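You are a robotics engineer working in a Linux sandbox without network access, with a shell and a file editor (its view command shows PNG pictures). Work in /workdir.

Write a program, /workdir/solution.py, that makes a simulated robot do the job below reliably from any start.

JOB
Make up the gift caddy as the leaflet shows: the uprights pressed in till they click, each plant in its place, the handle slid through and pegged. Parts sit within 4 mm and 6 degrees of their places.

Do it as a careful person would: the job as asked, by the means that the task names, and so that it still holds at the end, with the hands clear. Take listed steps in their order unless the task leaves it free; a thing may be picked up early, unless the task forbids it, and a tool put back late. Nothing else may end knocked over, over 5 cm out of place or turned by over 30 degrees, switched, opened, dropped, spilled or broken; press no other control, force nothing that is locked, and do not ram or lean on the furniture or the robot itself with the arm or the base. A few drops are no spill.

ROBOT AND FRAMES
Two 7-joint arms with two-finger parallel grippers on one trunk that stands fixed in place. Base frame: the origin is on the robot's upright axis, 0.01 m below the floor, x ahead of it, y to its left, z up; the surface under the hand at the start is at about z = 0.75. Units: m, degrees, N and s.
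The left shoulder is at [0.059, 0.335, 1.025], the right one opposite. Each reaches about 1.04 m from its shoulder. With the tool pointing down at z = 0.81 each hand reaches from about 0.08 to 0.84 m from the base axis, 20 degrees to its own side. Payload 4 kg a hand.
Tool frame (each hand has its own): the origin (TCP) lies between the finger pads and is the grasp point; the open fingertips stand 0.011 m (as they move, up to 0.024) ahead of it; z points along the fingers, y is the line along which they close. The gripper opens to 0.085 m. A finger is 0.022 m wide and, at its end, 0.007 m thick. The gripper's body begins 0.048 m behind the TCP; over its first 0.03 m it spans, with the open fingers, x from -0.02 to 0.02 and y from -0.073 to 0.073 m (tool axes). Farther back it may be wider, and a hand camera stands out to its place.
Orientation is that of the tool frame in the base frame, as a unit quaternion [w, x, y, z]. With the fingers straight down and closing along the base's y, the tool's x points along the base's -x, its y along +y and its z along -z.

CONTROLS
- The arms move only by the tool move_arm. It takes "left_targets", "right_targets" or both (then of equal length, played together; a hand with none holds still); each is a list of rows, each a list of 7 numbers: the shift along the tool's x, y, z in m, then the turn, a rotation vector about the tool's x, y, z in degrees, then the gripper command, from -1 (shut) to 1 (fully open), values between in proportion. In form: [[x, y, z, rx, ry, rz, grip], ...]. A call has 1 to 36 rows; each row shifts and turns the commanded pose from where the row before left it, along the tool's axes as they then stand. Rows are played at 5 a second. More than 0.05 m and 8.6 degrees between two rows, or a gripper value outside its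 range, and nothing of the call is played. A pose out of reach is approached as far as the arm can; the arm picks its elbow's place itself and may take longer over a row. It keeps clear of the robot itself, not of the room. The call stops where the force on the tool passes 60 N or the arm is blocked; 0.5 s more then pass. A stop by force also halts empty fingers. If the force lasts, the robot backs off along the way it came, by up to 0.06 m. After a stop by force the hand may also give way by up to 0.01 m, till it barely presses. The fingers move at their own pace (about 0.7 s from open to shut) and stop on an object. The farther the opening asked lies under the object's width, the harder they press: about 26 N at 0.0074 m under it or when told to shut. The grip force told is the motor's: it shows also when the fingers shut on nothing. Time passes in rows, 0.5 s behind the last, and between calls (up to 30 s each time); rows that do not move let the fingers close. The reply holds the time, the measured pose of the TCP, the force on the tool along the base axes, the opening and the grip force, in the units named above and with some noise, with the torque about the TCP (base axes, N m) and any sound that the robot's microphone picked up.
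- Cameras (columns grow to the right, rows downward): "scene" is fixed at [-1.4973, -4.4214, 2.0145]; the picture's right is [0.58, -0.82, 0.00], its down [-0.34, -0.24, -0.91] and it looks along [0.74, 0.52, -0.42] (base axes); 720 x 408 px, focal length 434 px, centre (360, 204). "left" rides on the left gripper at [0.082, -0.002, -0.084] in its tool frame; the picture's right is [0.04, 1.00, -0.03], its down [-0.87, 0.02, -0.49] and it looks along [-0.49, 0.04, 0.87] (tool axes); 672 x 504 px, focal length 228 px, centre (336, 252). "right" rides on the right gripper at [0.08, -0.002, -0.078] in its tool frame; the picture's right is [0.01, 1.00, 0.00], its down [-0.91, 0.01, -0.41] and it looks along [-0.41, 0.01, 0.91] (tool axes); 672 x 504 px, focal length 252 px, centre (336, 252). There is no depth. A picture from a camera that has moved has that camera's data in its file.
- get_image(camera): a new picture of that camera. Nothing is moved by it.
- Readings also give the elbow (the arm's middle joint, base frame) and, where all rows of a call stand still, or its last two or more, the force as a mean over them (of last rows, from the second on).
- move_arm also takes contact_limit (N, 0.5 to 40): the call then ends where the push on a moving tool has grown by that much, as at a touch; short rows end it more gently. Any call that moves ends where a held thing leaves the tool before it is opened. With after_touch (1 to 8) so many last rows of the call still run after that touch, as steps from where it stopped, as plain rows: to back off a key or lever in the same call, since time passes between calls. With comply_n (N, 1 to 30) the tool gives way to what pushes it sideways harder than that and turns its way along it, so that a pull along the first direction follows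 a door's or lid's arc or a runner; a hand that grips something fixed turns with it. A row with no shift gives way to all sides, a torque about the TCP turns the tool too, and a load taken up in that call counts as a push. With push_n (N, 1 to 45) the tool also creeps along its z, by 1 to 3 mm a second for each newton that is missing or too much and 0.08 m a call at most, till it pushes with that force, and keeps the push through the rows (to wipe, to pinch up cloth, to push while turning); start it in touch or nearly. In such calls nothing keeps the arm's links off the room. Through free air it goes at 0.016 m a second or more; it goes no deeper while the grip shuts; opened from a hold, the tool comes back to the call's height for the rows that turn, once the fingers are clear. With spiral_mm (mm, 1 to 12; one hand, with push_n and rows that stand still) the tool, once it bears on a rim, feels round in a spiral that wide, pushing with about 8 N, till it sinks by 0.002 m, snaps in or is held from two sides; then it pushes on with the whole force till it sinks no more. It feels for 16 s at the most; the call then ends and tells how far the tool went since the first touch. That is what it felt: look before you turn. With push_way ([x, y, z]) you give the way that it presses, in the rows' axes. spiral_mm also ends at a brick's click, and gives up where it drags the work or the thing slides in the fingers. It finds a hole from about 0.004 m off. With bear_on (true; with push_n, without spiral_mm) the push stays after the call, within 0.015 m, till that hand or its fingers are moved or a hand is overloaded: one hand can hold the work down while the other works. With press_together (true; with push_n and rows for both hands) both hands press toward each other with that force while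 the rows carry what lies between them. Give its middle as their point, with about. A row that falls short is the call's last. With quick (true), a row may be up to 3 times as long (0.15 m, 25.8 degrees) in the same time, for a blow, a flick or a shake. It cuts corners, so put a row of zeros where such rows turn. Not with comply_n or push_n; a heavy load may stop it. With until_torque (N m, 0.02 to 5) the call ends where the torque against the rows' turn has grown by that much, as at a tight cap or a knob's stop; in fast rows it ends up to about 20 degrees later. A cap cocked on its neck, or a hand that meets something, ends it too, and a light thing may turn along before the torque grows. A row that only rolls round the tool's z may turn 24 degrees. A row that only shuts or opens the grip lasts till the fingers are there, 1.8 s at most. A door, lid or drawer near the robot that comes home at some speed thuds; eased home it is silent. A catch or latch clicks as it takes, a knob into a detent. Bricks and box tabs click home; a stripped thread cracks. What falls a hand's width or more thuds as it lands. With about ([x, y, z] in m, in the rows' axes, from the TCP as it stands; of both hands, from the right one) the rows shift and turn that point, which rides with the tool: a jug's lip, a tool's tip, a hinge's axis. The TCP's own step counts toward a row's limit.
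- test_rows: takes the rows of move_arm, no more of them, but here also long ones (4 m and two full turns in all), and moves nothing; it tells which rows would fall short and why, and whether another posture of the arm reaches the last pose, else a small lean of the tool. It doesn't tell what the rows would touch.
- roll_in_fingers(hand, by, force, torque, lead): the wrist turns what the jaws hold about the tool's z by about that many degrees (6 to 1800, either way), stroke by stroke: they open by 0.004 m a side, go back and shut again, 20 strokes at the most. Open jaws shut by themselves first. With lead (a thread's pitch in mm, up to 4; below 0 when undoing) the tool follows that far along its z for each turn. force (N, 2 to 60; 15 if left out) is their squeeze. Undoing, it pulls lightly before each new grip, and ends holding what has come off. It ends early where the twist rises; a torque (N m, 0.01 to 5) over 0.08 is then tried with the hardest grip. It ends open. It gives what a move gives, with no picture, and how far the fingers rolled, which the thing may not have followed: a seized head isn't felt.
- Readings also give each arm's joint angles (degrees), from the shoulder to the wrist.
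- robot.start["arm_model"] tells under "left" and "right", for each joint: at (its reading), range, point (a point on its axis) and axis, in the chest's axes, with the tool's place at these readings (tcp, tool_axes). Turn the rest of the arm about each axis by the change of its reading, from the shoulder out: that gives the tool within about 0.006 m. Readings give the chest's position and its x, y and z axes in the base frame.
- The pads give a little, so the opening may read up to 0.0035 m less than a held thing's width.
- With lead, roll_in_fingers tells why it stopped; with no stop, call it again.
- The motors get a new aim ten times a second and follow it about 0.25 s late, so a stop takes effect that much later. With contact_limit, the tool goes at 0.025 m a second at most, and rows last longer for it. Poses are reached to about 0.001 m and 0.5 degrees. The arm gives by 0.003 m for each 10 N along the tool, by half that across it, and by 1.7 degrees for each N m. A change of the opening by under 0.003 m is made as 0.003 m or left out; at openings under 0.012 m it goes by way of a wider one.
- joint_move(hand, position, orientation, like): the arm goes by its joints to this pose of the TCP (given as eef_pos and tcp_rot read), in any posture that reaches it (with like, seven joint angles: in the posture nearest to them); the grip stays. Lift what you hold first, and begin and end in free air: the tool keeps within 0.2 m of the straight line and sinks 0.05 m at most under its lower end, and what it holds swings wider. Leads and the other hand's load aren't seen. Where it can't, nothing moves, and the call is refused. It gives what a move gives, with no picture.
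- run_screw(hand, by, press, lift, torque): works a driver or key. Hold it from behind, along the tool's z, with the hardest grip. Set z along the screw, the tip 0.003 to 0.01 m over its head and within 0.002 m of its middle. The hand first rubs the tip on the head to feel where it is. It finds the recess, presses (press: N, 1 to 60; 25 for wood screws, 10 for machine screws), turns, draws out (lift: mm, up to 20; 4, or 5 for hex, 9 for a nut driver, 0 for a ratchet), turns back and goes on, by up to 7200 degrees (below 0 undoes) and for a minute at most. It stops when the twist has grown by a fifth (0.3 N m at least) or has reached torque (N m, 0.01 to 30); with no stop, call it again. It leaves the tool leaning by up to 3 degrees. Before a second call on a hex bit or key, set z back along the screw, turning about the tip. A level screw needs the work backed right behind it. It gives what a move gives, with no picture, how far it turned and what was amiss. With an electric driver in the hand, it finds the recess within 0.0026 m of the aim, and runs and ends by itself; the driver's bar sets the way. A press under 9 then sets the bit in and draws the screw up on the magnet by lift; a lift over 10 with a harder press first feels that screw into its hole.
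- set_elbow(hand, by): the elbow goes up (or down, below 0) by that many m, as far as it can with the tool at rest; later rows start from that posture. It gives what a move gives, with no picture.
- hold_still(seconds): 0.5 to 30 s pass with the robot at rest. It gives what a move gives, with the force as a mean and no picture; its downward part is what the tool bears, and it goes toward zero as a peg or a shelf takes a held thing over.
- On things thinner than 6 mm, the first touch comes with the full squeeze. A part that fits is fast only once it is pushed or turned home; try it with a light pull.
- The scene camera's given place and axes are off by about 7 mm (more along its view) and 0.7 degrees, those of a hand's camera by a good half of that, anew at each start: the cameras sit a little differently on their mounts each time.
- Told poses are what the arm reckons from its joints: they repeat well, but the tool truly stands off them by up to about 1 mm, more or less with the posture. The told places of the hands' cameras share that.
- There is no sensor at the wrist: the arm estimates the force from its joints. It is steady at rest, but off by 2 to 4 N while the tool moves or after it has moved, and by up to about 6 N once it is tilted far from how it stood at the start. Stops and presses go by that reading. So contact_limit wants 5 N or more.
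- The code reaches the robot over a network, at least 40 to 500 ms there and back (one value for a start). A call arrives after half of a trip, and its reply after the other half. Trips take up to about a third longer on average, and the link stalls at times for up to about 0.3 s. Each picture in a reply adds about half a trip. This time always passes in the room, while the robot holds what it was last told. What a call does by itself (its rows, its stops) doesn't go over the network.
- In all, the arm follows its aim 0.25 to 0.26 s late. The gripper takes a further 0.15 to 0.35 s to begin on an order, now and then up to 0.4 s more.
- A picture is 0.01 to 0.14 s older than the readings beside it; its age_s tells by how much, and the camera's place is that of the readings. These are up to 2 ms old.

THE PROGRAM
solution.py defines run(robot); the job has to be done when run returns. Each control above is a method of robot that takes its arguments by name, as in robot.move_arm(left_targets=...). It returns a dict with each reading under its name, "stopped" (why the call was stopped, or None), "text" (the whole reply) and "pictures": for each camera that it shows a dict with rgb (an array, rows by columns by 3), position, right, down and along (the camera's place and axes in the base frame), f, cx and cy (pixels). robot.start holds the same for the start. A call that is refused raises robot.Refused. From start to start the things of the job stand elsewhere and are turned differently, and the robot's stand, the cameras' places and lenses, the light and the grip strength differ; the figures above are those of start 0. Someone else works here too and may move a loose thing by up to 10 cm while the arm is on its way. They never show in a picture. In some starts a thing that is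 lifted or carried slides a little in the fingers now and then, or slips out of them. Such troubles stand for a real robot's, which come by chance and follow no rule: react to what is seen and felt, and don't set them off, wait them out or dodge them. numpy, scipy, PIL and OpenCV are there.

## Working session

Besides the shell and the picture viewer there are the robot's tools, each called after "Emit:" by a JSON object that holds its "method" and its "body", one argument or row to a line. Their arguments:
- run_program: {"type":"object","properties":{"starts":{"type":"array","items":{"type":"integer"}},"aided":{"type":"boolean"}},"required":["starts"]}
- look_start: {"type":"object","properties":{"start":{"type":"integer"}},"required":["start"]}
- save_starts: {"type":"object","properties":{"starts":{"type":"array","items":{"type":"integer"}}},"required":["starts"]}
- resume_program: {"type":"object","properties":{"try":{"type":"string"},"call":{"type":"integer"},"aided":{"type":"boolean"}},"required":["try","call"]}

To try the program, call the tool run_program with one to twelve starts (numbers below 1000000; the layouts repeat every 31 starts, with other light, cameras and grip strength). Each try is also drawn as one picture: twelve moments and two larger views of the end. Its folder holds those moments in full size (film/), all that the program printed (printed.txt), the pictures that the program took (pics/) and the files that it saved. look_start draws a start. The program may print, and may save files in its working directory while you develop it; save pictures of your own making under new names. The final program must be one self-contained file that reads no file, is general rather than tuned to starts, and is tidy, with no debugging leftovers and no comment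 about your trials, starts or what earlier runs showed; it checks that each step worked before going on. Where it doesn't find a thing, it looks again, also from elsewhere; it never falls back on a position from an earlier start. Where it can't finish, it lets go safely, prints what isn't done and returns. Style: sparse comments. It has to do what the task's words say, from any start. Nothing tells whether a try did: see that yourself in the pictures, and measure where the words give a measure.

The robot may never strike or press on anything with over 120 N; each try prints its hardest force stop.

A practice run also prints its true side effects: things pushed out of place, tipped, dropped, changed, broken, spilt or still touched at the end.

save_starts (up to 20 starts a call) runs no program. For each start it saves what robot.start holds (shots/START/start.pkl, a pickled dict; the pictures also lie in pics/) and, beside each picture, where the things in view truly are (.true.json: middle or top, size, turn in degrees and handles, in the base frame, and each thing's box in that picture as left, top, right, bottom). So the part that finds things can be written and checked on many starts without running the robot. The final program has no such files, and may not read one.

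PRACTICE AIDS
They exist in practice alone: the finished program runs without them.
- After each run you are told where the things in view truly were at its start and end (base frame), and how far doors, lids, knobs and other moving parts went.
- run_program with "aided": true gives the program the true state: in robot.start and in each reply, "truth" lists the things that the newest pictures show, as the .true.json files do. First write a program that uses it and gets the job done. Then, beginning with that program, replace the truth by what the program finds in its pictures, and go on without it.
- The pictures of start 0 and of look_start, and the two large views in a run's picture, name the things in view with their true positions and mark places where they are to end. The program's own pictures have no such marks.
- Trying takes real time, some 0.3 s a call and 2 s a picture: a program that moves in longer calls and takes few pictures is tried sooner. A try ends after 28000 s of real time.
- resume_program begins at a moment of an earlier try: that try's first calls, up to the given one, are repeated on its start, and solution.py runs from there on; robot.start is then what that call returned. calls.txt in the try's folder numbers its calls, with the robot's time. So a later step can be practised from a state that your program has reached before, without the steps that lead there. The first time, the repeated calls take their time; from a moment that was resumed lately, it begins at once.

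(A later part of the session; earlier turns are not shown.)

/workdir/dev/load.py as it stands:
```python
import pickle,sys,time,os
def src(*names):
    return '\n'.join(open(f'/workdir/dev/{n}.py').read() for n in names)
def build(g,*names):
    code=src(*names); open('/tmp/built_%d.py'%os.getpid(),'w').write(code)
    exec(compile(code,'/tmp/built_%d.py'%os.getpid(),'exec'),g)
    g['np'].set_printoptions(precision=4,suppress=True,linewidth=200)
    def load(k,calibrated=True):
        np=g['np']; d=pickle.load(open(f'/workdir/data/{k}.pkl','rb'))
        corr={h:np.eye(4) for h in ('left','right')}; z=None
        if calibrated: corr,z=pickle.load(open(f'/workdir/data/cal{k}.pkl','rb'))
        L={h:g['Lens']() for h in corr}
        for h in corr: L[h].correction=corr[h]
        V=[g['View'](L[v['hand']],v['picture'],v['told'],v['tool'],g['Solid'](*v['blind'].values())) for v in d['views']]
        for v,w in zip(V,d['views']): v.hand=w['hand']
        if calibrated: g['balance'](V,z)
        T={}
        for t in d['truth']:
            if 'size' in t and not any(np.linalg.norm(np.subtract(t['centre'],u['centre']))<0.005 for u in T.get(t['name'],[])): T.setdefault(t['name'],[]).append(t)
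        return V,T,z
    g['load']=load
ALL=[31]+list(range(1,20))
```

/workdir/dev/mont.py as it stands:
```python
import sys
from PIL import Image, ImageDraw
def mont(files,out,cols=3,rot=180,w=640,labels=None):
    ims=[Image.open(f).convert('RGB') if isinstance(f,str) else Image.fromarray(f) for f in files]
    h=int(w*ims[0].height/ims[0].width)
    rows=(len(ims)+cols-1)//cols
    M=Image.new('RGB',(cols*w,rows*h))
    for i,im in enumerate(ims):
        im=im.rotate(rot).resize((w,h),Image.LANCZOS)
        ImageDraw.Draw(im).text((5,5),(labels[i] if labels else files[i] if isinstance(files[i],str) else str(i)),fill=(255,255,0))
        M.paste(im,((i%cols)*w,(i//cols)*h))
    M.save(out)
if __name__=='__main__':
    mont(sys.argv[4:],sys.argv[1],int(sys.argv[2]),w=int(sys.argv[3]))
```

```bash
cd /workdir/dev; cat p5_plan.py debug.py
```

```text
# ---------------------------------------------------------------- planning

STAND = box((-0.25, -0.45, 0), (0.18, 0.45, 0.76)) + rod((-0.13, 0, 0.7), (-0.13, 0, 1.6), 0.06)
BAR_RUN = BAR_END + SLOT_X + 0.03


def spread(poses, points):
    return np.einsum("nij,kj->nki", poses[:, :3, :3], points) + poses[:, None, :3, 3]


def room(poses, balls, obstacles):
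    """The clearance of balls that ride with the tool, for each pose."""
    return (obstacles.distance(spread(poses, balls[0])) - balls[1]).min(1)


def elbow_room(arm, joints, obstacles):
    links, radii = arm.chain.balls(*arm.chain.forward(joints)[1:])
    return (obstacles.distance(links) - radii).min(-1)


def stances(arm, ways, opening, obstacles, count=100):
    """The best ways (rows of poses, the first in free air): their indices, the joints at their starts and their worth."""
    q, worth = arm.chain.styles(ways)
    able = np.flatnonzero(worth.max(1) > -np.inf)
    gap = np.min([room(poses, hand_balls(round(opening * 1000)), obstacles) for poses in ways[able, 1:].swapaxes(0, 1)], 0)
    worth[able] += np.where(gap > 0.001, 2 * np.minimum(gap / 0.007, 1) + 0.5 * np.minimum(gap / 0.02, 1), -np.inf)[:, None]
    way, style = np.unravel_index(np.argsort(-worth, axis=None)[:count], worth.shape)
    keep = (worth[way, style] > -np.inf) & (elbow_room(arm, q[way, style], obstacles).min(1) > 0.005)
    return way[keep], q[way, style][keep, 0], worth[way, style][keep]


def raised(poses, by):
    """Poses drawn out of the work: upward, or backward where one finger is lower than the other."""
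    return shifted(poses, by * np.where(np.abs(poses[..., 2:3, 1]) < 0.2, Z, -poses[..., :3, 2]))


def pick_opening(grip, scale):
    return min(grip.width * scale + (0.016 if grip.width > 0.04 else 0.024), OPEN)


def put_opening(grip, scale):
    return grip.width * scale + 0.009


class Errand:
    """A thing's way to a seat, or to a spot on the bench. `pick_turn` and `turn` choose among its like sides,
    `mouth` is the seat's depth and `short` how far from home the hand has to leave it."""

    def __init__(self, scene, thing, seat=None, spot=None):
        self.scene, self.thing, self.seat, self.spot = scene, thing, seat, spot
        shape = thing.shape
        self.sliding = bool(seat) and shape is BAR
        self.pick_lift = 0.11 if shape is UPRIGHT else 0.15
        self.lift = {UPRIGHT: 0.1, BAR: 0.04, PEG: 0.06}.get(shape, 0.15) if seat else 0.15
        self.mouth = {UPRIGHT: CADDY_TOP - SLOT_FLOOR, PEG: PIN}.get(shape, CADDY_TOP - POT_FLOOR) * thing.scale * bool(seat)
        self.plain = thing.pose[2, 2] > 0.99
        self.worth = -np.inf
        self.arm = self.grip = self.pick_turn = self.pick_joints = self.turn = self.joints = self.short = None

    @property
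    def place(self):
        return self.scene.place(self.seat) if self.seat else self.spot

    @property
    def home(self):
        return self.place @ self.turn

    @property
    def height(self):
        return self.thing.pose[2, 3] - self.home[2, 3]

    def tool(self, up):
        return shifted(self.home, up * Z) @ inv(self.arm.hold)

    def puts(self, arm, tool, opening, obstacles):
        """Stances for setting the thing down with the tool at that pose in its frame, each with how far short it stops."""
        shape, s = self.thing.shape, self.thing.scale
        homes = self.place @ shape.turns
        out = -homes[:, :3, 0] if self.sliding else Z
        found = []
        for k, short in enumerate({BAR: (0, 0.038 * s), PEG: (0.003, 0.017 * s)}.get(shape, (0,)) if self.seat else (0,)):
            ends = shifted(homes @ tool, short * out)
            run = [shifted(homes @ tool, t * BAR_RUN * s * out) for t in (1, 0.7, 0.4)] if self.sliding else [shifted(ends, self.lift * Z)]
            way, joints, worth = stances(arm, np.stack(run + [raised(ends, self.lift / 2), ends], 1), opening, obstacles)
            found.append((way, joints, worth - 0.8 * k, np.full(len(way), short)))
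        return [np.concatenate(column) for column in zip(*found)]

    def pair(self, arm, grip, tool, picks, obstacles):
        """Keeps the best match of these pick stances with a put stance, if it beats the plan so far."""
        way, joints, worth = picks
        put_way, put_joints, put_worth, short = self.puts(arm, tool, put_opening(grip, self.thing.scale), obstacles)
        apart = np.abs(joints[:, None] - put_joints)
        total = worth[:, None] + put_worth - apart.max(2) / 400 - apart.sum(2) / 1200 - grip.cost
        total[(joints[:, None, [1, 5]] * put_joints[:, [1, 5]] < 0).any(2)] -= 3
        if total.max(initial=-np.inf) > self.worth:
            i, j = np.unravel_index(total.argmax(), total.shape)
            turns = self.thing.shape.turns
            self.worth, self.arm, self.grip, self.pick_turn, self.pick_joints = total[i, j], arm, grip, turns[way[i]], joints[i]
            self.turn, self.joints, self.short = turns[put_way[j]], put_joints[j], short[j]

    def plan(self, arms):
        thing = self.thing
        obstacles = self.scene.obstacles(thing) + STAND
        for arm in arms:
            if arm.held is thing:
                self.plain = False
                self.pair(arm, arm.grasp, inv(arm.hold), ([0], arm.joints[None], np.full(1, 3.0)), obstacles)
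                return self
        for arm, grip in itertools.product(arms, thing.shape.grips):
            tool = grip.pose(thing.scale)
            poses = thing.pose @ thing.shape.turns @ tool
            ways = np.stack([raised(poses, self.pick_lift), raised(poses, 0.05), poses], 1)
            way, joints, worth = stances(arm, ways, pick_opening(grip, thing.scale), obstacles)
            if len(way):
                self.pair(arm, grip, tool, (way, joints, worth - 3 * np.abs(poses[way, 2, 1])), obstacles)
        return self


class Stroke(Errand):
    """A further push of the handle once it is in the uprights."""
    GRIPS = bar_grips(-0.141, -0.085, -0.03, 0.03, 0.085, 0.141)

    def plan(self, arms):
        bar, gap = self.thing, self.place[:3, 3] - self.thing.pose[:3, 3]
        forward = frame(R=turn(Z, 180 * (gap @ self.place[:3, 0] < 0)))
        bar.pose = bar.like(self.place @ forward)
        obstacles = self.scene.obstacles(bar) + STAND
        options = list(itertools.product(self.GRIPS, BAR.turns[::2], (1, 0.6, 0.3)))
        starts = np.array([bar.pose @ side @ grip.pose(bar.scale) for grip, side, _ in options])
        run = [shifted(starts, t * np.outer([part for *_, part in options], gap)) for t in np.linspace(0, 1, 8)]
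        ways = np.stack([raised(starts, self.pick_lift), raised(starts, 0.05), *run, raised(run[-1], self.lift)], 1)
        for arm in arms:
            for way, joints, worth in zip(*stances(arm, ways, 0.04, obstacles, 2000)):
                grip, side, part = options[way]
                if worth - grip.cost + 5 * part > self.worth:
                    self.worth, self.arm, self.grip, self.pick_joints = worth - grip.cost + 5 * part, arm, grip, joints
                    self.pick_turn, self.turn, self.short = side, forward @ side, (1 - part) * dist(gap)
        return self


def relay(scene, thing, seats, arms, rng):
    """An errand to a bare spot, where possible one from which the thing can be taken to one of the seats."""
    shape, fallback = thing.shape, None
    obstacles = solid_of(scene.things, thing) + scene.clutter + scene.leaflet.solid
    spots = scene.bare[np.argsort(np.linalg.norm(scene.bare - (*scene.caddy.pose[:2, 3] * (0.8, 0.5), scene.table), axis=1)
                                  + rng.uniform(0, 0.2, len(scene.bare)))]
    tries = 0
    for spot in spots:
        rest = shape.rests[rng.integers(len(shape.rests))]
        moved = Thing(shape, frame(spot, turn(Z, rng.uniform(0, 360))) @ frame(rest[:3, 3] * thing.scale, rest[:3, :3]), thing.scale)
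        points, radii = moved.solid.balls()
        if (obstacles.distance(points) - radii).min() > 0.025 and scene.caddy.solid.distance(points).min() > 0.05:
            first = Errand(scene, thing, spot=moved.pose).plan(arms)
            fallback = max(first, fallback or first, key=lambda e: e.worth)
            if first.arm and all(Errand(scene, moved, seat).plan(arms).arm for seat in seats[:1]):
                return first
            tries += 1
            if tries == 30:
                break
    return fallback


def press_stance(arms, top, obstacles):
    """The arm, pose and joints with which shut fingertips come down on a point."""
    axes = np.array([tool_down(yaw, pitch) for yaw in range(0, 360, 15) for pitch in leans(0, 12, 24, 36)])
    poses = np.array([frame(top - R @ press_tip(R), R) for R in axes])
    best = (-np.inf, None, None, None)
    for arm in arms:
        for way, joints, worth in zip(*stances(arm, np.stack([shifted(poses, 0.06 * Z), poses], 1), 0.0, obstacles, 2000)):
            worth -= angle(axes[way, :, 2], -Z) / 30 + np.abs(joints - arm.joints).max() / 100
            best = max(best, (worth, arm, poses[way], joints), key=lambda option: option[0])
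    return best[1:]


def press_tip(R):
    return np.array([np.clip(-R[2, 0] * 0.1, -0.011, 0.011), 0, fingertip(0)])


def vantages(arm, probes, wish, obstacles, cover):
    """Yields poses and joints, best first, from which the arm's camera sees the probes; `wish` rates directions."""
    sights = np.array([turn(Z, yaw) @ turn(Y, -rise)[:, 0] for rise in range(5, 86, 16)
                       for yaw in np.arange(0, 360, 20 / np.cos(np.radians(rise)))])
    target, least = probes.mean(0), 2.2 * np.linalg.norm(probes - probes.mean(0), axis=1).max()
    poses, bonus = [], []
    for sight, liking in zip(sights, wish(sights)):
        for reach in (0.14, 0.18, 0.23, 0.3, 0.4):
            eye = target + reach * sight
            if liking > -3 and reach > least and cover.hides(eye, probes).mean() < 0.3:
                axes = swing(Z, -sight) @ np.array(spins(10))
                poses += [frame(eye - R @ arm.mount[:3, 3], R) for R in axes]
                bonus += [liking - reach / 0.1 - 3 * cover.hides(eye, probes).mean()] * len(axes)
    poses = np.reshape(poses, (-1, 4, 4))
    ways = np.stack([shifted(poses, t * (Z - 0.5 * poses[:, :3, 2])) for t in (0, 0.07, 0.15)], 1)
    q, worth = arm.chain.styles(ways)
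    _, elbow, wrist = arm.chain.forward(q[:, :, 0])
    crowding = np.maximum(0.28 - arm.chain.side * elbow[..., 1], 0) + np.maximum(0.2 - wrist[..., 0] - arm.chain.side * wrist[..., 1], 0)
    worth += np.array(bonus)[:, None] - np.abs(q[:, :, 0] - arm.joints).max(2) / 200 - crowding / 0.08
    given = []
    for k in np.argsort(-worth.max(1))[:(worth.max(1) > -np.inf).sum()]:
        joints = q[k, worth[k].argmax()]
        if all(np.abs(joints[0] - other).max() > 25 for other in given):
            if min(room(ways[k], hand_balls(85, 0.025), obstacles).min(), elbow_room(arm, joints, obstacles).min()) > 0.025:
                given.append(joints[0])
                yield poses[k], joints[0]


def route(chain, start, goal, balls, obstacles, loaded, rng):
    """Postures between which the arm can swing in straight joint moves; the goal is the last."""
    def survey(q):
        T, elbow, wrist = chain.forward(q)
        links, radii = chain.balls(elbow, wrist)
        points = spread(T, balls[0])
        gaps = obstacles.distance(np.concatenate([points, links], 1)) - np.r_[balls[1], radii]
        return T, gaps.min(1), (points[..., 2] - balls[1]).min(1)

    both = np.array([start, goal])
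    ends, end_gap, end_low = survey(both)
    lean = angle(ends[:, :3, 2], -Z).max() + (25 if loaded else 120)

    def fine(q):
        T, gap, low = survey(q)
        away = np.linalg.norm(T[:, None, :3, 3] - ends[:, :3, 3], axis=-1) + np.abs(q[:, None] - both).max(-1) / 1000
        need = np.minimum((end_gap - 0.003 + 0.1 * away).min(1), 0.025)
        return (gap > need) & (low > min(end_low.min() - 0.015, 0.96)) & (angle(T[:, :3, 2], -Z) < lean)

    def direct(a, b):
        """Whether joint_move takes the straight way between postures."""
        p = chain.forward(a[..., None, :] + np.linspace(0, 1, 9)[:, None] * (b - a)[..., None, :])[0][..., :3, 3]
        p = p - p[..., :1, :]
        line = unit(p[..., -1:, :])
        along = np.clip((p * line).sum(-1), 0, np.linalg.norm(p[..., -1:, :], axis=-1))
        bulge = np.linalg.norm(p - along[..., None] * line, axis=-1).max(-1)
        return (bulge < 0.16) & (p[..., 2].min(-1) > np.minimum(p[..., -1, 2], 0) - 0.035)

    def passable(a, b):
        return fine(np.linspace(a, b, int(np.abs(a - b).max() / 4) + 4)).all()

    def drawn_back(T, q, count):
        """Postures like q with the hand raised and drawn back."""
        by = rng.uniform(0, 0.3, (count, 1)) * (Z - T[:3, 2] * rng.uniform(0, 1, (count, 1)) + rng.normal(0, 0.15, (count, 3)))
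        options = chain.inverse(shifted(T, by)[:, None], chain.STYLES)
        return options[np.arange(count), np.abs(options - q).max(2).argmin(1)]

    if direct(start, goal) and passable(start, goal):
        return [goal]
    nodes, free, blocked = both, set(), {(0, 1)}
    for scatter in (4, 10, 20, 30):
        near, far = (np.r_[[q] * 20, drawn_back(T, q, 180)] for T, q in zip(ends, both))
        t = np.clip(rng.uniform(-0.25, 1.25, (200, 1)) + rng.normal(0, scatter / 120, (200, 7)), 0, 1)
        fresh = rng.permutation(near + t * (far - near) + rng.normal(size=(200, 7)) * scatter * rng.uniform(0, 1, (200, 1)))
        fresh = fresh[chain.ease(fresh) > -0.1]
        nodes = np.r_[nodes, fresh[fine(fresh)][:45]]
        cost = (np.linalg.norm(nodes[:, None] - nodes, axis=-1) + 30) * direct(*np.broadcast_arrays(nodes[:, None], nodes))
        for hop in blocked:
            cost[hop] = cost[hop[::-1]] = 0
        for _ in range(150):
            length, before = dijkstra(cost, indices=0, return_predecessors=True)
            if np.isinf(length[1]):
                break
            path = [1]
            while path[0]:
                path.insert(0, before[path[0]])
            for hop in zip(path, path[1:]):
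                if hop not in free and not passable(*nodes[list(hop)]):
                    blocked.add(hop)
                    cost[hop] = cost[hop[::-1]] = 0
                    cost[list(hop)] *= 1.03
                    break
                free.add(hop)
            else:
                return list(nodes[path[1:]])
    return None


import pickle, time, traceback
_log = open("log.txt", "w", buffering=1)
_D = dict(rig=None, job=None, n=0, views=[], truth={})
_NAME = {'upright':'handle upright','handle':'handle bar','peg':'handle peg','caddy':'plant caddy','white heather':'mini heather','purple heather':'mini heather','red cyclamen':'mini cyclamen'}
def _f(w):
    if isinstance(w, np.ndarray): return '[' + ' '.join('%.1f' % v for v in w.ravel()) + ']'
    if isinstance(w, (float, np.floating)): return '%.4g' % w
    if isinstance(w, Errand): return '%s %s %s w%.0f lean %d short %.0f worth %.1f' % (w.arm.name, w.thing.shape.name, _f(w.thing.pose[:2, 3] * 1000), w.grip.width * 1000, w.grip.lean, w.short * 1000, w.worth)
    if isinstance(w, Seat): return 'seat ' + _f(w.at * 1000)
    return str(w)
def _err(th):
    P = th.solid.balls()[0]; L = th.shape.solid.balls()[0]; c = th.point(*(L.min(0) + L.max(0)) / 2)
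    T = [t for t in _D['rig'].reply.get('truth') or [] if t['name'] == _NAME.get(th.shape.name) and 'centre' in t]
    if not T: return ''
    t = min(T, key=lambda t: dist(t['centre'], c))
    return 'err %s tilt %s' % (_f((c - t['centre']) * 1000), t.get('tilt'))
def note(*w):
    if len(w) == 4 and isinstance(w[1], Thing):
        th, b = w[1], w[3]
        w = (w[0], th.shape.name, 'q%.2f' % w[2], 'd', (th.pose - b)[:3, 3] * 1000, rotvec(th.pose[:3, :3] @ b[:3, :3].T), _err(th))
    print('%d %.0f' % (_D['n'], _D['rig'].reply['time_s']), *map(_f, w), file=_log)
_call = Rig.call
def _c(self, control, **a):
    _D['rig'] = self; _D['n'] += 1
    r = _call(self, control, **a)
    if (r.get('stopped') and 'as much as was asked' not in r['stopped']) or r.get('heard'): note(' *', control, str(r.get('stopped'))[:90], r.get('heard'), [(round(x.width*1000,1), x.squeeze) for x in self.arms.values() if x.width<0.08])
    return r
Rig.call = _c
_snap = Arm.snap
def _s(self):
    v = _snap(self); job = _D['job']; S = job.scene
    things = [(t.shape.name, t.pose, t.scale) for t in ([S.caddy, S.leaflet, *S.loose] if S.caddy else []) if t]
    _D['views'].append(dict(n=_D['n'], hand=self.name, png=cv2.imencode('.png', v.rgb)[1], f=v.f, centre=v.centre + 0.5, told=v.told, tool=v.tool, blind=list(vars(v.blind).values()),
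        lens=(self.lens.correction, self.lens.cast), things=things, seats=[(s.part and s.part.pose, s.done) for s in S.seats], table=S.table, scale=S.scale, truth=self.rig.reply.get('truth'),
        held={a.name: S.things.index(a.held) for a in job.arms if a.held and a.held in S.things}, clutter=list(vars(S.clutter).values()), lenses={a.name:(a.lens.correction,a.lens.cast) for a in job.arms}, pose=self.pose, width=self.width))
    return v
Arm.snap = _s
_init = Job.__init__
def _i(self, robot):
    _D['job'] = self; _init(self, robot); _D['rig'] = self.rig
Job.__init__ = _i
_must = Trouble.__init__
def _t(self, *a):
    _must(self, *a); note('TROUBLE', *a)
Trouble.__init__ = _t
_run = run
def run(robot):
    t0 = time.process_time()
    try: _run(robot)
    except Exception: traceback.print_exc(file=_log); print(traceback.format_exc()[-300:])
    note('END cpu', time.process_time() - t0, ''.join('0?1'[bool(s.part)+bool(s.done)] for s in _D['job'].scene.seats))
    pickle.dump(_D['views'], open('views.pkl', 'wb'))

_poise = Arm.poise
def _p(self, goal, tip):
    n = _D['n']; r = _poise(self, goal, tip); note('poise', _D['n'] - n, (carry(self.pose, tip) - carry(goal, tip)) * 1000); return r
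Arm.poise = _p
_watch = Job.watch
def _w(self, arm, probes, *a):
    v = _watch(self, arm, probes, *a); note('watch', arm.name, (v.eye - probes.mean(0)) * 1000); return v
Job.watch = _w

_adv = Job.advance
def _a(self):
    pickle.dump(_D['views'], open('views.pkl', 'wb')) if _D['n'] % 7 == 0 else None
    _adv(self)
Job.advance = _a
ROUNDS = 6
```

```bash
cd /workdir/dev; cat p6_job.py
```

```text
# ---------------------------------------------------------------- the job

SURVEY = {"right": [(0.46, -0.26, 1.08, -20, 24), (0.50, -0.10, 1.08, -5, 14), (0.58, -0.12, 1.09, -80, 5), (0.65, -0.25, 1.10, 180, -6),
                    (0.62, -0.52, 1.10, 170, 0), (0.58, -0.60, 1.09, 80, 8), (0.46, -0.56, 1.08, 20, 10)],
          "left": [(0.47, 0.36, 1.08, -40, 12), (0.60, 0.42, 1.09, 275, 5), (0.65, 0.18, 1.10, 180, -6), (0.56, 0.06, 1.08, 80, 2),
                   (0.52, -0.02, 1.08, 5, 10), (0.45, 0.12, 1.08, 15, 26)]}
ROUNDS = 20


def must(why, what):
    if why:
        raise Trouble(f"{what}: {why}")


class Job:
    def __init__(self, robot):
        self.rig, self.scene, self.rng = Rig(robot), Scene(), np.random.default_rng(0)
        self.arms = list(self.rig.arms.values())
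        self.surveys = self.setbacks = 0
        for arm in self.arms:
            arm.view_of(robot.start["pictures"][arm.name])

    @property
    def held(self):
        return [arm.held for arm in self.arms if arm.held]

    def other(self, arm):
        return self.rig.arms[OTHER[arm.name]]

    def around(self, arm):
        return self.scene.obstacles(arm.held) + STAND + self.other(arm).solid()

    # ---- moving about

    def travel(self, arm, goal, joints=None):
        """Takes the hand through free air."""
        q, worth = arm.chain.styles(goal[None, None])
        near = np.abs(q[0, :, 0] - (arm.joints if joints is None else joints)).max(1) / (400 if joints is None else 5)
        joints = q[0, (np.maximum(worth[0], -2) - near).argmax(), 0]
        arm.haven, why = None, "no free way"
        for _ in range(3):
            for hop in route(arm.chain, arm.joints, joints, arm.balls(), self.around(arm), bool(arm.held), self.rng) or ():
                why = arm.swing_to(goal if np.array_equal(hop, joints) else arm.chain.forward(hop)[0], hop)
                if why:
                    break
            if not why:
                arm.haven = goal
                return
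            note("travel", why)
            if not any(harmless in why for harmless in ("no free way", "refused", "left the tool")):
                break
        must(why, f"the {arm.name} hand didn't get through")

    def park(self, arm):
        """Takes a hand out of the way; with a load it stays over the bench."""
        spot = (0.5, 0.45 * SIDE[arm.name] - 0.08, self.scene.table + 0.38) if arm.held else (0.28, 0.72 * SIDE[arm.name], 1.1)
        if dist(arm.pose[:3, 3], spot) > 0.02:
            poses = np.array([frame(spot, R @ (arm.pose[:3, :3] if arm.held else tool_down(0))) for R in spins(12)])
            q, worth = arm.chain.styles(poses[:, None])
            k, style = np.unravel_index((worth - np.abs(q[:, :, 0] - arm.joints).max(2) / 150).argmax(), worth.shape)
            self.travel(arm, poses[k], q[k, style, 0])

    # ---- looking

    def survey(self):
        """Looks over the whole bench, each time from slightly different places."""
        views = []
        for arm in self.arms[::-1]:
            if not arm.held:
                self.park(self.other(arm))
                arm.opening = OPEN
                for stop in SURVEY[arm.name]:
                    x, y, z, yaw, pitch = stop + self.rng.uniform(-1, 1, 5) * (0.03, 0.03, 0, 10, 3) * bool(self.surveys)
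                    self.travel(arm, frame((x, y, z), tool_down(yaw, pitch)))
                    arm.rest(3 if arm.width < OPEN - 0.003 else 1)
                    views.append(arm.snap())
        self.surveys += 1
        self.scene.read(views, self.held)

    def look(self, arm):
        """A new picture, checked for things that have gone from their places."""
        arm.rest(loaded=True)
        view, scene = arm.snap(), self.scene
        for thing in [scene.caddy, *scene.loose]:
            if thing not in self.held and dist(view.eye, thing.middle) < 0.5:
                bare, seen = share([view], thing, "bench", scene.cover(thing))
                note("bare", thing.shape.name, bare, seen) if bare > 0.15 and seen > 0.3 else None
                if bare > 0.4 and seen > 0.5:
                    raise Trouble(f"the {thing.shape.name} is gone from its place")
        return view

    def watch(self, arm, probes, wish, keep_off):
        """A picture of the probes by a free hand."""
        worker = self.other(arm)
        cover = worker.solid() + solid_of(self.scene.things, worker.held)
        arm.opening = OPEN
        for goal, joints in itertools.islice(vantages(arm, probes, wish, self.around(arm) + keep_off, cover), 4):
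            try:
                self.travel(arm, goal, joints)
            except Trouble:
                if self.held:
                    continue
                raise
            arm.rest(3 if arm.width < OPEN - 0.003 else 1)
            return arm.snap()
        raise Trouble("no view of the work")

    def refit(self, views, thing):
        """Corrects a thing's pose; returns whether it was in sight."""
        seen, cover = copy(thing), self.scene.cover(thing)
        if thing.shape in PLANTS or not in_sight(views, thing, cover):
            return False
        tilt = 0.3 if thing.shape is UPRIGHT or thing.pose[2, 2] < 0.9999 else 0.03
        quality = fit(views, seen, (3, 3, 0.5, tilt, tilt, 1), (8, 4, 2), cover)
        note("refit", seen, quality, thing.pose)
        if quality < 0.4:
            raise Trouble(f"the {thing.shape.name} isn't where it was")
        self.scene.move(thing, seen.pose)
        return True

    def feel_out(self, arm, views, slips):
        """Finds how the held thing sits in the fingers, trying these slips (mm across, mm down, degrees)."""
        thing, tool = arm.held, arm.pose
        cover = self.scene.cover(thing)
        play = (4, 2, 4, 3, 4, 0.1) if thing.shape in PLANTS else (4, 0.7, 4, 0.4, 4, 0.4)
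        best = (0, thing.pose)
        for x, down, lean in slips:
            trial = Thing(thing.shape, shifted(tool @ nudge((x, 0, 0, 0, lean, 0)) @ arm.hold, -down / 1000 * Z), thing.scale)
            quality = fit(views, trial, play, (10, 6, 3, 2) if len(slips) > 1 else (4, 2), cover, tool)
            best = max(best, (quality - 0.03 * bool(x or down or lean), trial.pose), key=lambda pair: pair[0])
            if quality > 0.85:
                break
        note("in hand", Thing(thing.shape, best[1], thing.scale), best[0], thing.pose)
        if best[0] > 0.4:
            thing.pose = best[1]
            arm.take(thing)
        return best[0]

    # ---- handling

    def fetch(self, errand):
        arm, thing, grip = errand.arm, errand.thing, errand.grip
        thing.pose = thing.pose @ errand.pick_turn
        width = grip.width * thing.scale

        def tool(up):
            return raised(thing.pose @ grip.pose(thing.scale), up)

        self.park(self.other(arm))
        self.travel(arm, tool(errand.pick_lift), errand.pick_joints)
        arm.opening = OPEN
        self.refit([self.look(arm)], thing)
        arm.opening = pick_opening(grip, thing.scale)
        must(arm.line(tool(0.075 if thing.shape in (UPRIGHT, *PLANTS) else 0.04), 0.025), "on the way down")
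        self.refit([self.look(arm)], thing)
        why = arm.line(tool(0), 0.02, contact_limit=7)
        must(dist(arm.pose[:3, 3], tool(0)[:3, 3]) > 0.003 and why, f"reaching round the {thing.shape.name}")
        if thing.shape in PLANTS:
            arm.grip(width)
            arm.snug()
            for _ in range(2):
                arm.shift(-0.003 * Z, 0.002, loaded=True)
                arm.shift(0.003 * Z, loaded=True)
                arm.snug()
        else:
            arm.grip(0.0)
            thing.pose = shifted(thing.pose, -carry(inv(arm.pose), thing.point(*grip.spot))[1] * arm.pose[:3, 1])
        note("grip", arm.width * 1000, width * 1000, arm.squeeze)
        if arm.squeeze < 8 or not (0.6 * width if thing.shape in PLANTS else width - 0.004) < arm.width < width + 0.005:
            raise Trouble(f"the fingers didn't close on the {thing.shape.name}")
        arm.grasp = grip
        arm.take(thing)
        if thing in self.scene.loose:
            self.lift(errand)

    def lift(self, errand):
        arm, start = errand.arm, errand.arm.aim
        why = arm.shift(0.03 * Z, 0.008)
        if errand.plain and (why or arm.slid > 0.003):
            arm.line(start, 0.008, contact_limit=6)
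            arm.let_go(pick_opening(errand.grip, errand.thing.scale))
            raise Trouble(f"the {errand.thing.shape.name} didn't hold")
        arm.snug() if errand.thing.shape in PLANTS else None
        must(arm.line(shifted(start, errand.pick_lift * Z), 0.03), "lifting")

    def release(self, errand):
        arm = errand.arm
        arm.let_go(put_opening(errand.grip, errand.thing.scale))
        start = arm.pose
        arm.haven = raised(start, max(errand.lift, 0.08))
        if errand.seat:
            if not errand.seat.part:
                self.scene.loose.remove(errand.thing)
            errand.seat.part = errand.thing
            errand.seat.done = errand.thing.shape in PLANTS or self.rig.clicked
            if not errand.sliding:
                errand.thing.pose = errand.home
        must(arm.line(raised(start, 0.02), 0.01) or arm.line(raised(start, errand.lift), 0.025), "drawing back")
        arm.haven = None

    def sink(self, errand, gap):
        """Feels the held thing down from `gap` over its seat; returns whether it went in."""
        arm = errand.arm
        must(arm.poise(errand.tool(errand.mouth + gap), arm.hold[:3, 3]), "coming over the seat")
        why = arm.shift((errand.short - 0.004 * (errand.short == 0) - errand.height) * Z, 0.004, contact_limit=7, loaded=True)
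        note("down", bool(why), errand.height * 1000, arm.force)
        if errand.height < (errand.short + 0.003 if errand.short else 0.018):
            return True
        arm.shift(0.02 * Z, 0.01)
        return False

    def aim_at_seat(self, errand, views, slips):
        """Measures the held thing against its seat; returns how far it is aside."""
        scene, thing = self.scene, errand.thing
        marks = [scene.caddy] * self.refit(views, scene.caddy)
        if errand.seat and thing.shape is PEG:
            bar, hole = scene.bar_seat.part, errand.place[:3, 3]
            marks = [bar.near(hole, 0.08)]
            quality = fit(views, marks[0], (3, 1, 1, 0.3, 0.2, 0.2), (6, 3, 2), scene.cover(bar), frame(hole, bar.pose[:3, :3]))
            note("mark", marks[0], quality, bar.pose)
            must(quality < 0.4 and "not found", "the handle's end")
            bar.pose = marks[0].pose
        for view, mark in itertools.product(views, marks):
            register(view, mark, scene.cover(scene.caddy if mark is scene.caddy else scene.bar_seat.part))
        if self.feel_out(errand.arm, views, slips) < 0.4:
            raise Trouble(f"the {thing.shape.name} can't be made out in the fingers")
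        note("miss", (errand.home - thing.pose)[:2, 3] * 1000, errand.height * 1000)
        return dist(errand.home[:2, 3], thing.pose[:2, 3])

    def lower(self, errand):
        """Brings the held thing over its place and down; the other hand watches where that takes more care."""
        arm, thing, viewer = errand.arm, errand.thing, self.other(errand.arm)
        self.park(viewer)
        self.travel(arm, errand.tool(errand.lift), errand.joints)
        own = self.look(arm)
        if (self.refit([own], self.scene.caddy) or not errand.seat) and errand.plain and arm.slid < 0.002 and thing.shape is not PEG:
            if thing.shape in PLANTS or self.feel_out(arm, [own], STILL) > 0.6:
                if self.sink(errand, 0.02):
                    return
                own = self.look(arm)
        ring = np.c_[circle(1, count=4), np.zeros(4)]
        probes = np.r_[carry(thing.pose, ring * min(0.02, thing.shape.size[0] / 2) + 0.01 * Z),
                       carry(errand.place, ring * 0.008 + (errand.mouth + 0.012) * Z)[:4 * (thing.shape not in PLANTS)]]
        across = arm.pose[:3, 1]
        sweep = union((hand_solid(0.06) + HAND_CAMERAS).at(errand.tool(up)) for up in (0, errand.lift / 2))
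        side = self.watch(viewer, probes, lambda d: 3 * np.abs(d @ across) - 3, sweep)
        planned = arm.hold
        self.aim_at_seat(errand, [own, side], SLID if errand.plain else SWUNG)
        moved = inv(planned) @ arm.hold
        if dist(rotvec(moved[:3, :3])) > 8:
            raise Trouble(f"the {thing.shape.name} has turned in the fingers")
        must(arm.line(errand.tool(errand.height), 0.02, 4), "over the seat")
        for _ in range(3):
            for _ in range(3 * (thing.shape not in PLANTS and bool(errand.seat))):
                must(arm.poise(errand.tool(errand.mouth + 0.006), arm.hold[:3, 3]), "coming over the seat")
                if self.aim_at_seat(errand, [self.look(arm), viewer.snap()], STILL) < 0.0006:
                    break
            if self.sink(errand, 0.006):
                return
            self.aim_at_seat(errand, [self.look(arm), viewer.snap()], SLID)
        raise Trouble(f"the {thing.shape.name} doesn't go in")

    def press(self, seat):
        """Presses on a part's top with the shut fingertips, harder and harder till it is home."""
        part, scene = seat.part, self.scene
        top = part.point(0, 0, part.shape.size[2])
        arm, goal, joints = press_stance(self.arms, top, scene.obstacles(part) + STAND)
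        must(not arm and "out of reach", f"pressing the {part.shape.name}")
        self.park(self.other(arm))
        self.travel(arm, shifted(goal, 0.06 * Z), joints)
        arm.opening = OPEN
        self.verify(seat, [self.look(arm)])
        arm.grip(0.0)
        self.rig.heard.clear()
        must(arm.line(shifted(goal, part.point(0, 0, part.shape.size[2] + 0.008) - top), 0.02), "coming over the part")
        arm.shift(-0.03 * Z, 0.004, contact_limit=6, loaded=True)
        for force in (15, 25, 35, 45, 45) if part.shape is UPRIGHT else (8,):
            if not self.rig.clicked:
                why = arm.rest(6, push_n=force, push_way=[float(v) for v in -arm.pose[2, :3]], loaded=True)
                note("push", force, why, arm.force, self.rig.heard, (carry(arm.pose, press_tip(arm.pose)) - top) * 1000)
        arm.aim = arm.pose
        seat.done = True
        must(arm.line(arm.haven, 0.015), "drawing back")
        arm.opening = OPEN
        self.verify(seat, [self.look(arm)])

    def verify(self, seat, views):
        self.refit(views, self.scene.caddy)
        self.scene.check(views, seat)
        if not seat.part:
            raise Trouble(f"the {seat.shape.name} isn't in its seat")

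    def thread(self, errand):
        """Slides the held handle through the windows that lie ahead of it, and home."""
        arm, bar, scene = errand.arm, errand.thing, self.scene
        if bar in scene.loose:
            self.park(self.other(arm))
            self.travel(arm, errand.home @ frame(-BAR_RUN * bar.scale * X) @ inv(arm.hold), errand.joints)
        posts = sorted((t for t in scene.fitted if t.shape is UPRIGHT), key=lambda t: t.middle @ errand.home[:3, 0])
        for post, behind in zip(posts, (None, posts[0])):
            if (post.middle - bar.point(BAR_END, 0, 0)) @ errand.home[:3, 0] > 0:
                self.enter(errand, post, behind)
        axis = bar.pose[:3, 0]
        must(arm.shift(axis * ((errand.home - bar.pose)[:3, 3] @ axis - errand.short), 0.005, loaded=True), "sliding the handle home")

    def enter(self, errand, post, behind):
        """Gets the handle's tip into an upright's window."""
        arm, bar, scene, viewer = errand.arm, errand.thing, self.scene, self.other(errand.arm)
        axis, tip = errand.home[:3, 0], np.array([BAR_END * bar.scale, 0, 0])

        def window():
            return post.point(0, 0, WINDOW_Z)

        def gap():
            return (window() - carry(bar.pose, tip)) @ axis

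        def measure(views, slips):
            self.refit(views, scene.caddy)
            head, cover = post.near(window(), 0.08), scene.cover(post)
            note("post", head, fit(views, head, (2, 2, 2, 0.1, 0.1, 0.3), (4, 3, 2), cover, frame(window())), post.pose)
            post.pose = head.pose
            for view in views:
                register(view, head, cover)
            if self.feel_out(arm, views, slips) < 0.4:
                raise Trouble("the handle can't be made out in the fingers")

        self.park(viewer) if behind else None
        must(arm.shift(bar.pose[:3, 0] * (gap() - 0.02), 0.012, loaded=True), "sliding the handle")
        probes = carry(frame(window(), errand.home[:3, :3]), [(x, y, z) for x in (-0.012, -0.03) for y, z in ((0, 0.011), (0.009, 0), (-0.009, 0))])
        sweep = union((hand_solid(0.03) + HAND_CAMERAS).at(shifted(arm.pose, t * axis)) for t in (0.04, 0.08))
        for _ in range(3):
            views = [self.watch(viewer, probes, lambda d: -3 * d[:, 2] - 2 * np.abs(d @ axis + 0.4), sweep)]
            first = unit(np.cross(axis, views[0].eye - window()))
            views.append(self.watch(viewer, probes, lambda d: 4 * np.abs(d @ first) - 3.6 - 2 * np.abs(d @ axis + 0.3), sweep))
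            measure(views, SLID)
            if behind:
                pivot = behind.point(0, 0, WINDOW_Z)
                pivot = bar.pose[:3, 3] + bar.pose[:3, 0] * ((pivot - bar.pose[:3, 3]) @ bar.pose[:3, 0])
                goal = frame(pivot, swing(bar.pose[:3, 0], window() - pivot)) @ frame(-pivot) @ bar.pose
            else:
                goal = frame(window() - axis * (gap() + tip[0]), errand.home[:3, :3])
            note("tip", (carry(goal, tip) - carry(bar.pose, tip)) * 1000, rotvec(goal[:3, :3] @ bar.pose[:3, :3].T))
            must(arm.poise(goal @ inv(arm.hold), carry(arm.hold, tip)), "aiming the handle")
            before = window()
            viewer.snap()
            why = arm.shift(bar.pose[:3, 0] * (gap() + 0.002), 0.003, contact_limit=6, loaded=True)
            note("in", bool(why), gap() * 1000, arm.force)
            measure([viewer.snap()], STILL)
            note("pushed", (window() - before) * 1000, gap() * 1000)
            if gap() < 0.002:
                return
            must(arm.shift(bar.pose[:3, 0] * (gap() - 0.02), 0.005, loaded=True), "drawing the handle back")
        raise Trouble("the handle doesn't go into the window")

    # ---- the order of work

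    def choose(self):
        """The best way to fill the hardest of the seats whose turn it is."""
        scene, due = self.scene, self.scene.due
        astray = self.held or [t for t in scene.loose if scene.caddy.solid.distance(t.middle * (1, 1, 0) + scene.table * Z) < 0.005]
        best = []
        for seat in due:
            errands = [Errand(scene, thing, seat).plan(self.arms) for thing in astray[:1] or scene.loose
                       if thing.shape is seat.shape and self.setbacks < 3]
            best += sorted((e for e in errands if e.arm), key=lambda e: e.worth)[-1:]
        if best:
            return (max if astray else min)(best, key=lambda e: e.worth)
        for thing in astray[:1] or self.rng.permutation([t for t in scene.loose if t.shape in [seat.shape for seat in due]]):
            errand = relay(scene, thing, [seat for seat in due if seat.shape is thing.shape], self.arms, self.rng)
            if errand and errand.arm:
                return errand
        raise Trouble(f"no {due[0].shape.name} within reach")

    def advance(self):
        scene = self.scene
        seat = next((seat for seat in scene.due if seat.part), None)
        if seat and seat.shape is not BAR and not self.held:
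            return self.press(seat)
        errand = Stroke(scene, seat.part, seat).plan(self.arms) if seat and not self.held else self.choose()
        must(not errand.arm and "out of reach", f"the {errand.thing.shape.name}")
        note("PLAN", errand, errand.seat)
        if not self.held:
            self.fetch(errand)
        self.rig.heard.clear()
        (self.thread if errand.sliding else self.lower)(errand)
        self.release(errand)
        self.setbacks = 0
        if not errand.seat:
            return self.survey()
        errand.arm.opening = OPEN
        self.verify(errand.seat, [self.look(errand.arm)])

    def back_off(self):
        """Takes the hands out of the work after a setback."""
        for arm in self.arms:
            arm.aim = arm.pose
            if arm.haven is not None and dist(arm.pose[:3, 3], arm.haven[:3, 3]) > 0.01:
                if arm.held is self.scene.bar_seat.part or not arm.held:
                    arm.let_go(min(arm.width + 0.016, OPEN))
                    arm.haven = raised(arm.pose, np.clip(self.scene.table + 0.26 - arm.pose[2, 3], 0.05, 0.15))
                arm.line(arm.haven, 0.02)
            arm.haven = None

    def run(self):
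        for arm in self.arms:
            arm.shift((1.1 - arm.pose[2, 3]) * Z)
        for _ in range(ROUNDS):
            try:
                self.back_off()
                self.setbacks = (self.setbacks + 1) * bool(self.held)
                if self.setbacks != 1:
                    self.survey()
                if not self.scene.due:
                    break
                while self.scene.due:
                    self.advance()
            except (Trouble, self.rig.robot.Refused) as trouble:
                print(f"Setback: {trouble}")
        for arm in self.arms:
            self.park(arm)


STILL = [(0, 0, 0)]
SLID = list(itertools.product((0, -8, 8), (0, 8, 16), (0, -5, 5)))
SWUNG = SLID + list(itertools.product((0,), (0, 10), leans(10, 18, 26, 34, 42, 50, 60)))


def run(robot):
    Job(robot).run()
```

```bash
cd /workdir; ls runs | tail -30; cat dev/t_peg.py; cat dev/show.py; cat dev/draw.py
```

```text
014_start15
014_start16
014_start17
014_start18
014_start19
014_start31
015_start1
015_start8
016_start1
017_start1
018_start1
018_start8
019_start1
019_start5
019_start8
019_start9
020_start1
021_start1
022_start1
022_start5
022_start8
022_start9
023_start13
023_start4
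023_start5
023_start8
024_start13
024_start5
025_start5
026_start5
from load import *
build(globals(),'p1_geom','p2_vision','p2b_parts','p3_arm','p4_scene','p5_plan','p6_job','draw')
def f(a): return '['+' '.join('%.1f'%x for x in a)+']'
class A: pass
for run in sys.argv[1:]:
    R=load_run(run); ns=[k for k in R if R[k].held and R[k].held.shape is PEG]
    for a,b in zip(ns,ns[1:]):
        va,vb=R[a],R[b]
        if va.d['hand'] not in va.d['held'] or vb.d['hand'] in vb.d['held'] or dist(va.held.pose,vb.held.pose)>.002: continue
        S=vb.scene; peg=vb.held; bar=S.bar_seat.part; T=vb.d['truth']+va.d['truth']
        if bar.solid.distance(peg.pose[:3,3])>.06: continue
        tp=min((t for t in T if t['name']=='handle peg'),key=lambda t:dist(t['centre'],peg.middle)); tb=[t for t in T if t['name']=='handle bar'][0]
        e0=(bar.middle-tb['centre'])*1000; t0=time.time()
        q=fit_bar([va,vb],bar,S.cover(bar),peg.middle); hole=min((bar.point(s*BAR_HOLE,0,0) for s in(1,-1)),key=lambda p:dist(p,peg.middle))
        for v in(va,vb): register(v,bar.near(hole,.05),S.cover(bar))
        arm=A(); arm.held=peg; arm.pose=va.d['pose']; arm.hold=inv(arm.pose)@peg.pose; arm.take=lambda t:0; J=A(); J.scene=S
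        q2=Job.feel_out(J,arm,[va,vb],SLID)
        eb=(bar.middle-tb['centre'])*1000; ep=(peg.middle-tp['centre'])*1000
        print(b,'bar %.2f'%q,f(e0),f(eb),'peg %.2f'%q2,f(ep-eb),'tilt %.1f'%angle(peg.pose[:3,2],Z),tp['tilt'],'%.1fs'%(time.time()-t0))
from load import *
from mont import mont
build(globals(),'p1_geom','p2_vision','p2b_parts','p3_arm','p4_scene','draw')
R=load_run(sys.argv[1]); ims=[]; N=[]
for a in sys.argv[2:]:
    n=int(a.rstrip('zpt')); n=min(R,key=lambda k:abs(k-n)); v=R[n]; S=v.scene; N.append(str(n))
    things=S.things if S.caddy and 'p' not in a else []
    zoom=3*a.count('z')
    if zoom: ims.append(crop(v,overlay(v,things,zoom=zoom),v.held.point(BAR_END*(v.held.shape is BAR),0,0) if v.held else carry(v.tool,(0,0,.03)),zoom,(330/zoom,246/zoom)))
    else: ims.append(overlay(v,things))
mont(ims,'/tmp/m.png',min(3,len(ims)) if len(ims)!=4 else 2,w=660 if len(ims)<5 else 520,labels=N,rot=0)
def load_scene(k):
    d=pickle.load(open(f'/workdir/data/scene{k}.pkl','rb')); S=Scene(); S.table,S.scale=d['table'],d['scale']
    shapes={s.name:s for s in [CADDY,LEAFLET,UPRIGHT,BAR,PEG,*PLANTS]}
    th=[Thing(shapes[n],p,s) for n,p,s in d['things']]; S.caddy,S.leaflet,S.loose=th[0],th[1],th[2:]; S.clutter=Solid(*d['clutter']); S.bare=d['bare']; return S
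def overlay(view,things,solid=None,zoom=1):
    im=cv2.resize(view.rgb,None,fx=zoom,fy=zoom,interpolation=cv2.INTER_CUBIC)
    def dot(P,c):
        for u,v in view.project(P):
            if view.framed(np.array([u,v])): cv2.circle(im,(int((u+.5)*zoom),int((v+.5)*zoom)),int(zoom>2)+int(zoom>5),c,-1)
    for t in things:
        o=t.shape.outline; P=carry(t.pose,o[:,:3]*t.scale); s=unit(view.eye-P)
        f=np.stack([((o[:,k:k+3]@t.pose[:3,:3].T)*s).sum(1) for k in (6,9)])
        dot(P[(f.max(0)>0)&((f.min(0)<0)|(o[:,12]>0))],(0,255,255))
    if solid is not None and len(solid.radius): dot(solid.balls(0.004)[0],(255,255,0))
    return im
def load_run(name):
    D=pickle.load(open(f'/workdir/runs/{name}/views.pkl','rb')); shapes={s.name:s for s in [CADDY,LEAFLET,UPRIGHT,BAR,PEG,*PLANTS]}; out={}
    last={d['hand']:d['lens'] for d in D}
    for d in D:
        L=Lens(); L.correction,L.cast=last[d['hand']] if not d['things'] else d['lens']
        v=View(L,dict(rgb=cv2.imdecode(d['png'],1),f=d['f'],cx=d['centre'][0],cy=d['centre'][1]),d['told'],d['tool'],Solid(*d['blind'])); v.d=d
        S=Scene(); S.table,S.scale=d['table'],d['scale']
        if d['things']:
            th=[Thing(shapes[n],p,s) for n,p,s in d['things']]; S.caddy,S.leaflet,S.loose=th[0],th[1],th[2:]
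        for s,(p,f) in zip(S.seats,d.get('seats',[])): s.part,s.done=(None if p is None else Thing(s.shape,p,S.scale)),f
        for s,f in zip(S.seats,d.get('filled',[])):
            if f: s.part,s.done=Thing(s.shape,S.place(s),S.scale),True
        if 'clutter' in d: S.clutter=Solid(*d['clutter'])
        v.scene=S; v.held=next((S.things[i+('filled' in d)] for i in d['held'].values()),None); out[d['n']]=v
    return out
def crop(view,im,point,zoom,half=(110,82)):
    u,v=((view.project(point)+.5)*zoom).astype(int); h=np.multiply(half,zoom).astype(int)
    return np.pad(im,((2000,2000),(2000,2000),(0,0)))[v+2000-h[1]:v+2000+h[1],u+2000-h[0]:u+2000+h[0]]

def show_edges(view,thing,reach,cover,zoom,im=None):
    if im is None: im=cv2.resize(np.clip(view.rgb*1.5,0,255).astype(np.uint8),None,fx=zoom,fy=zoom,interpolation=cv2.INTER_CUBIC)
    e=Edges(view,thing,reach,cover); P=view.project(carry(thing.pose,e.local*thing.scale)); m=e.misses(thing.pose,thing.scale)
    for p,n,d in zip(P,e.normal,m):
        a,b=((p+.5)*zoom).astype(int),((p-n*d+.5)*zoom).astype(int)
        cv2.line(im,tuple(map(int,a)),tuple(map(int,b)),(255,255,0),1); cv2.circle(im,tuple(map(int,a)),2,(0,255,255),-1)
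    return im
```

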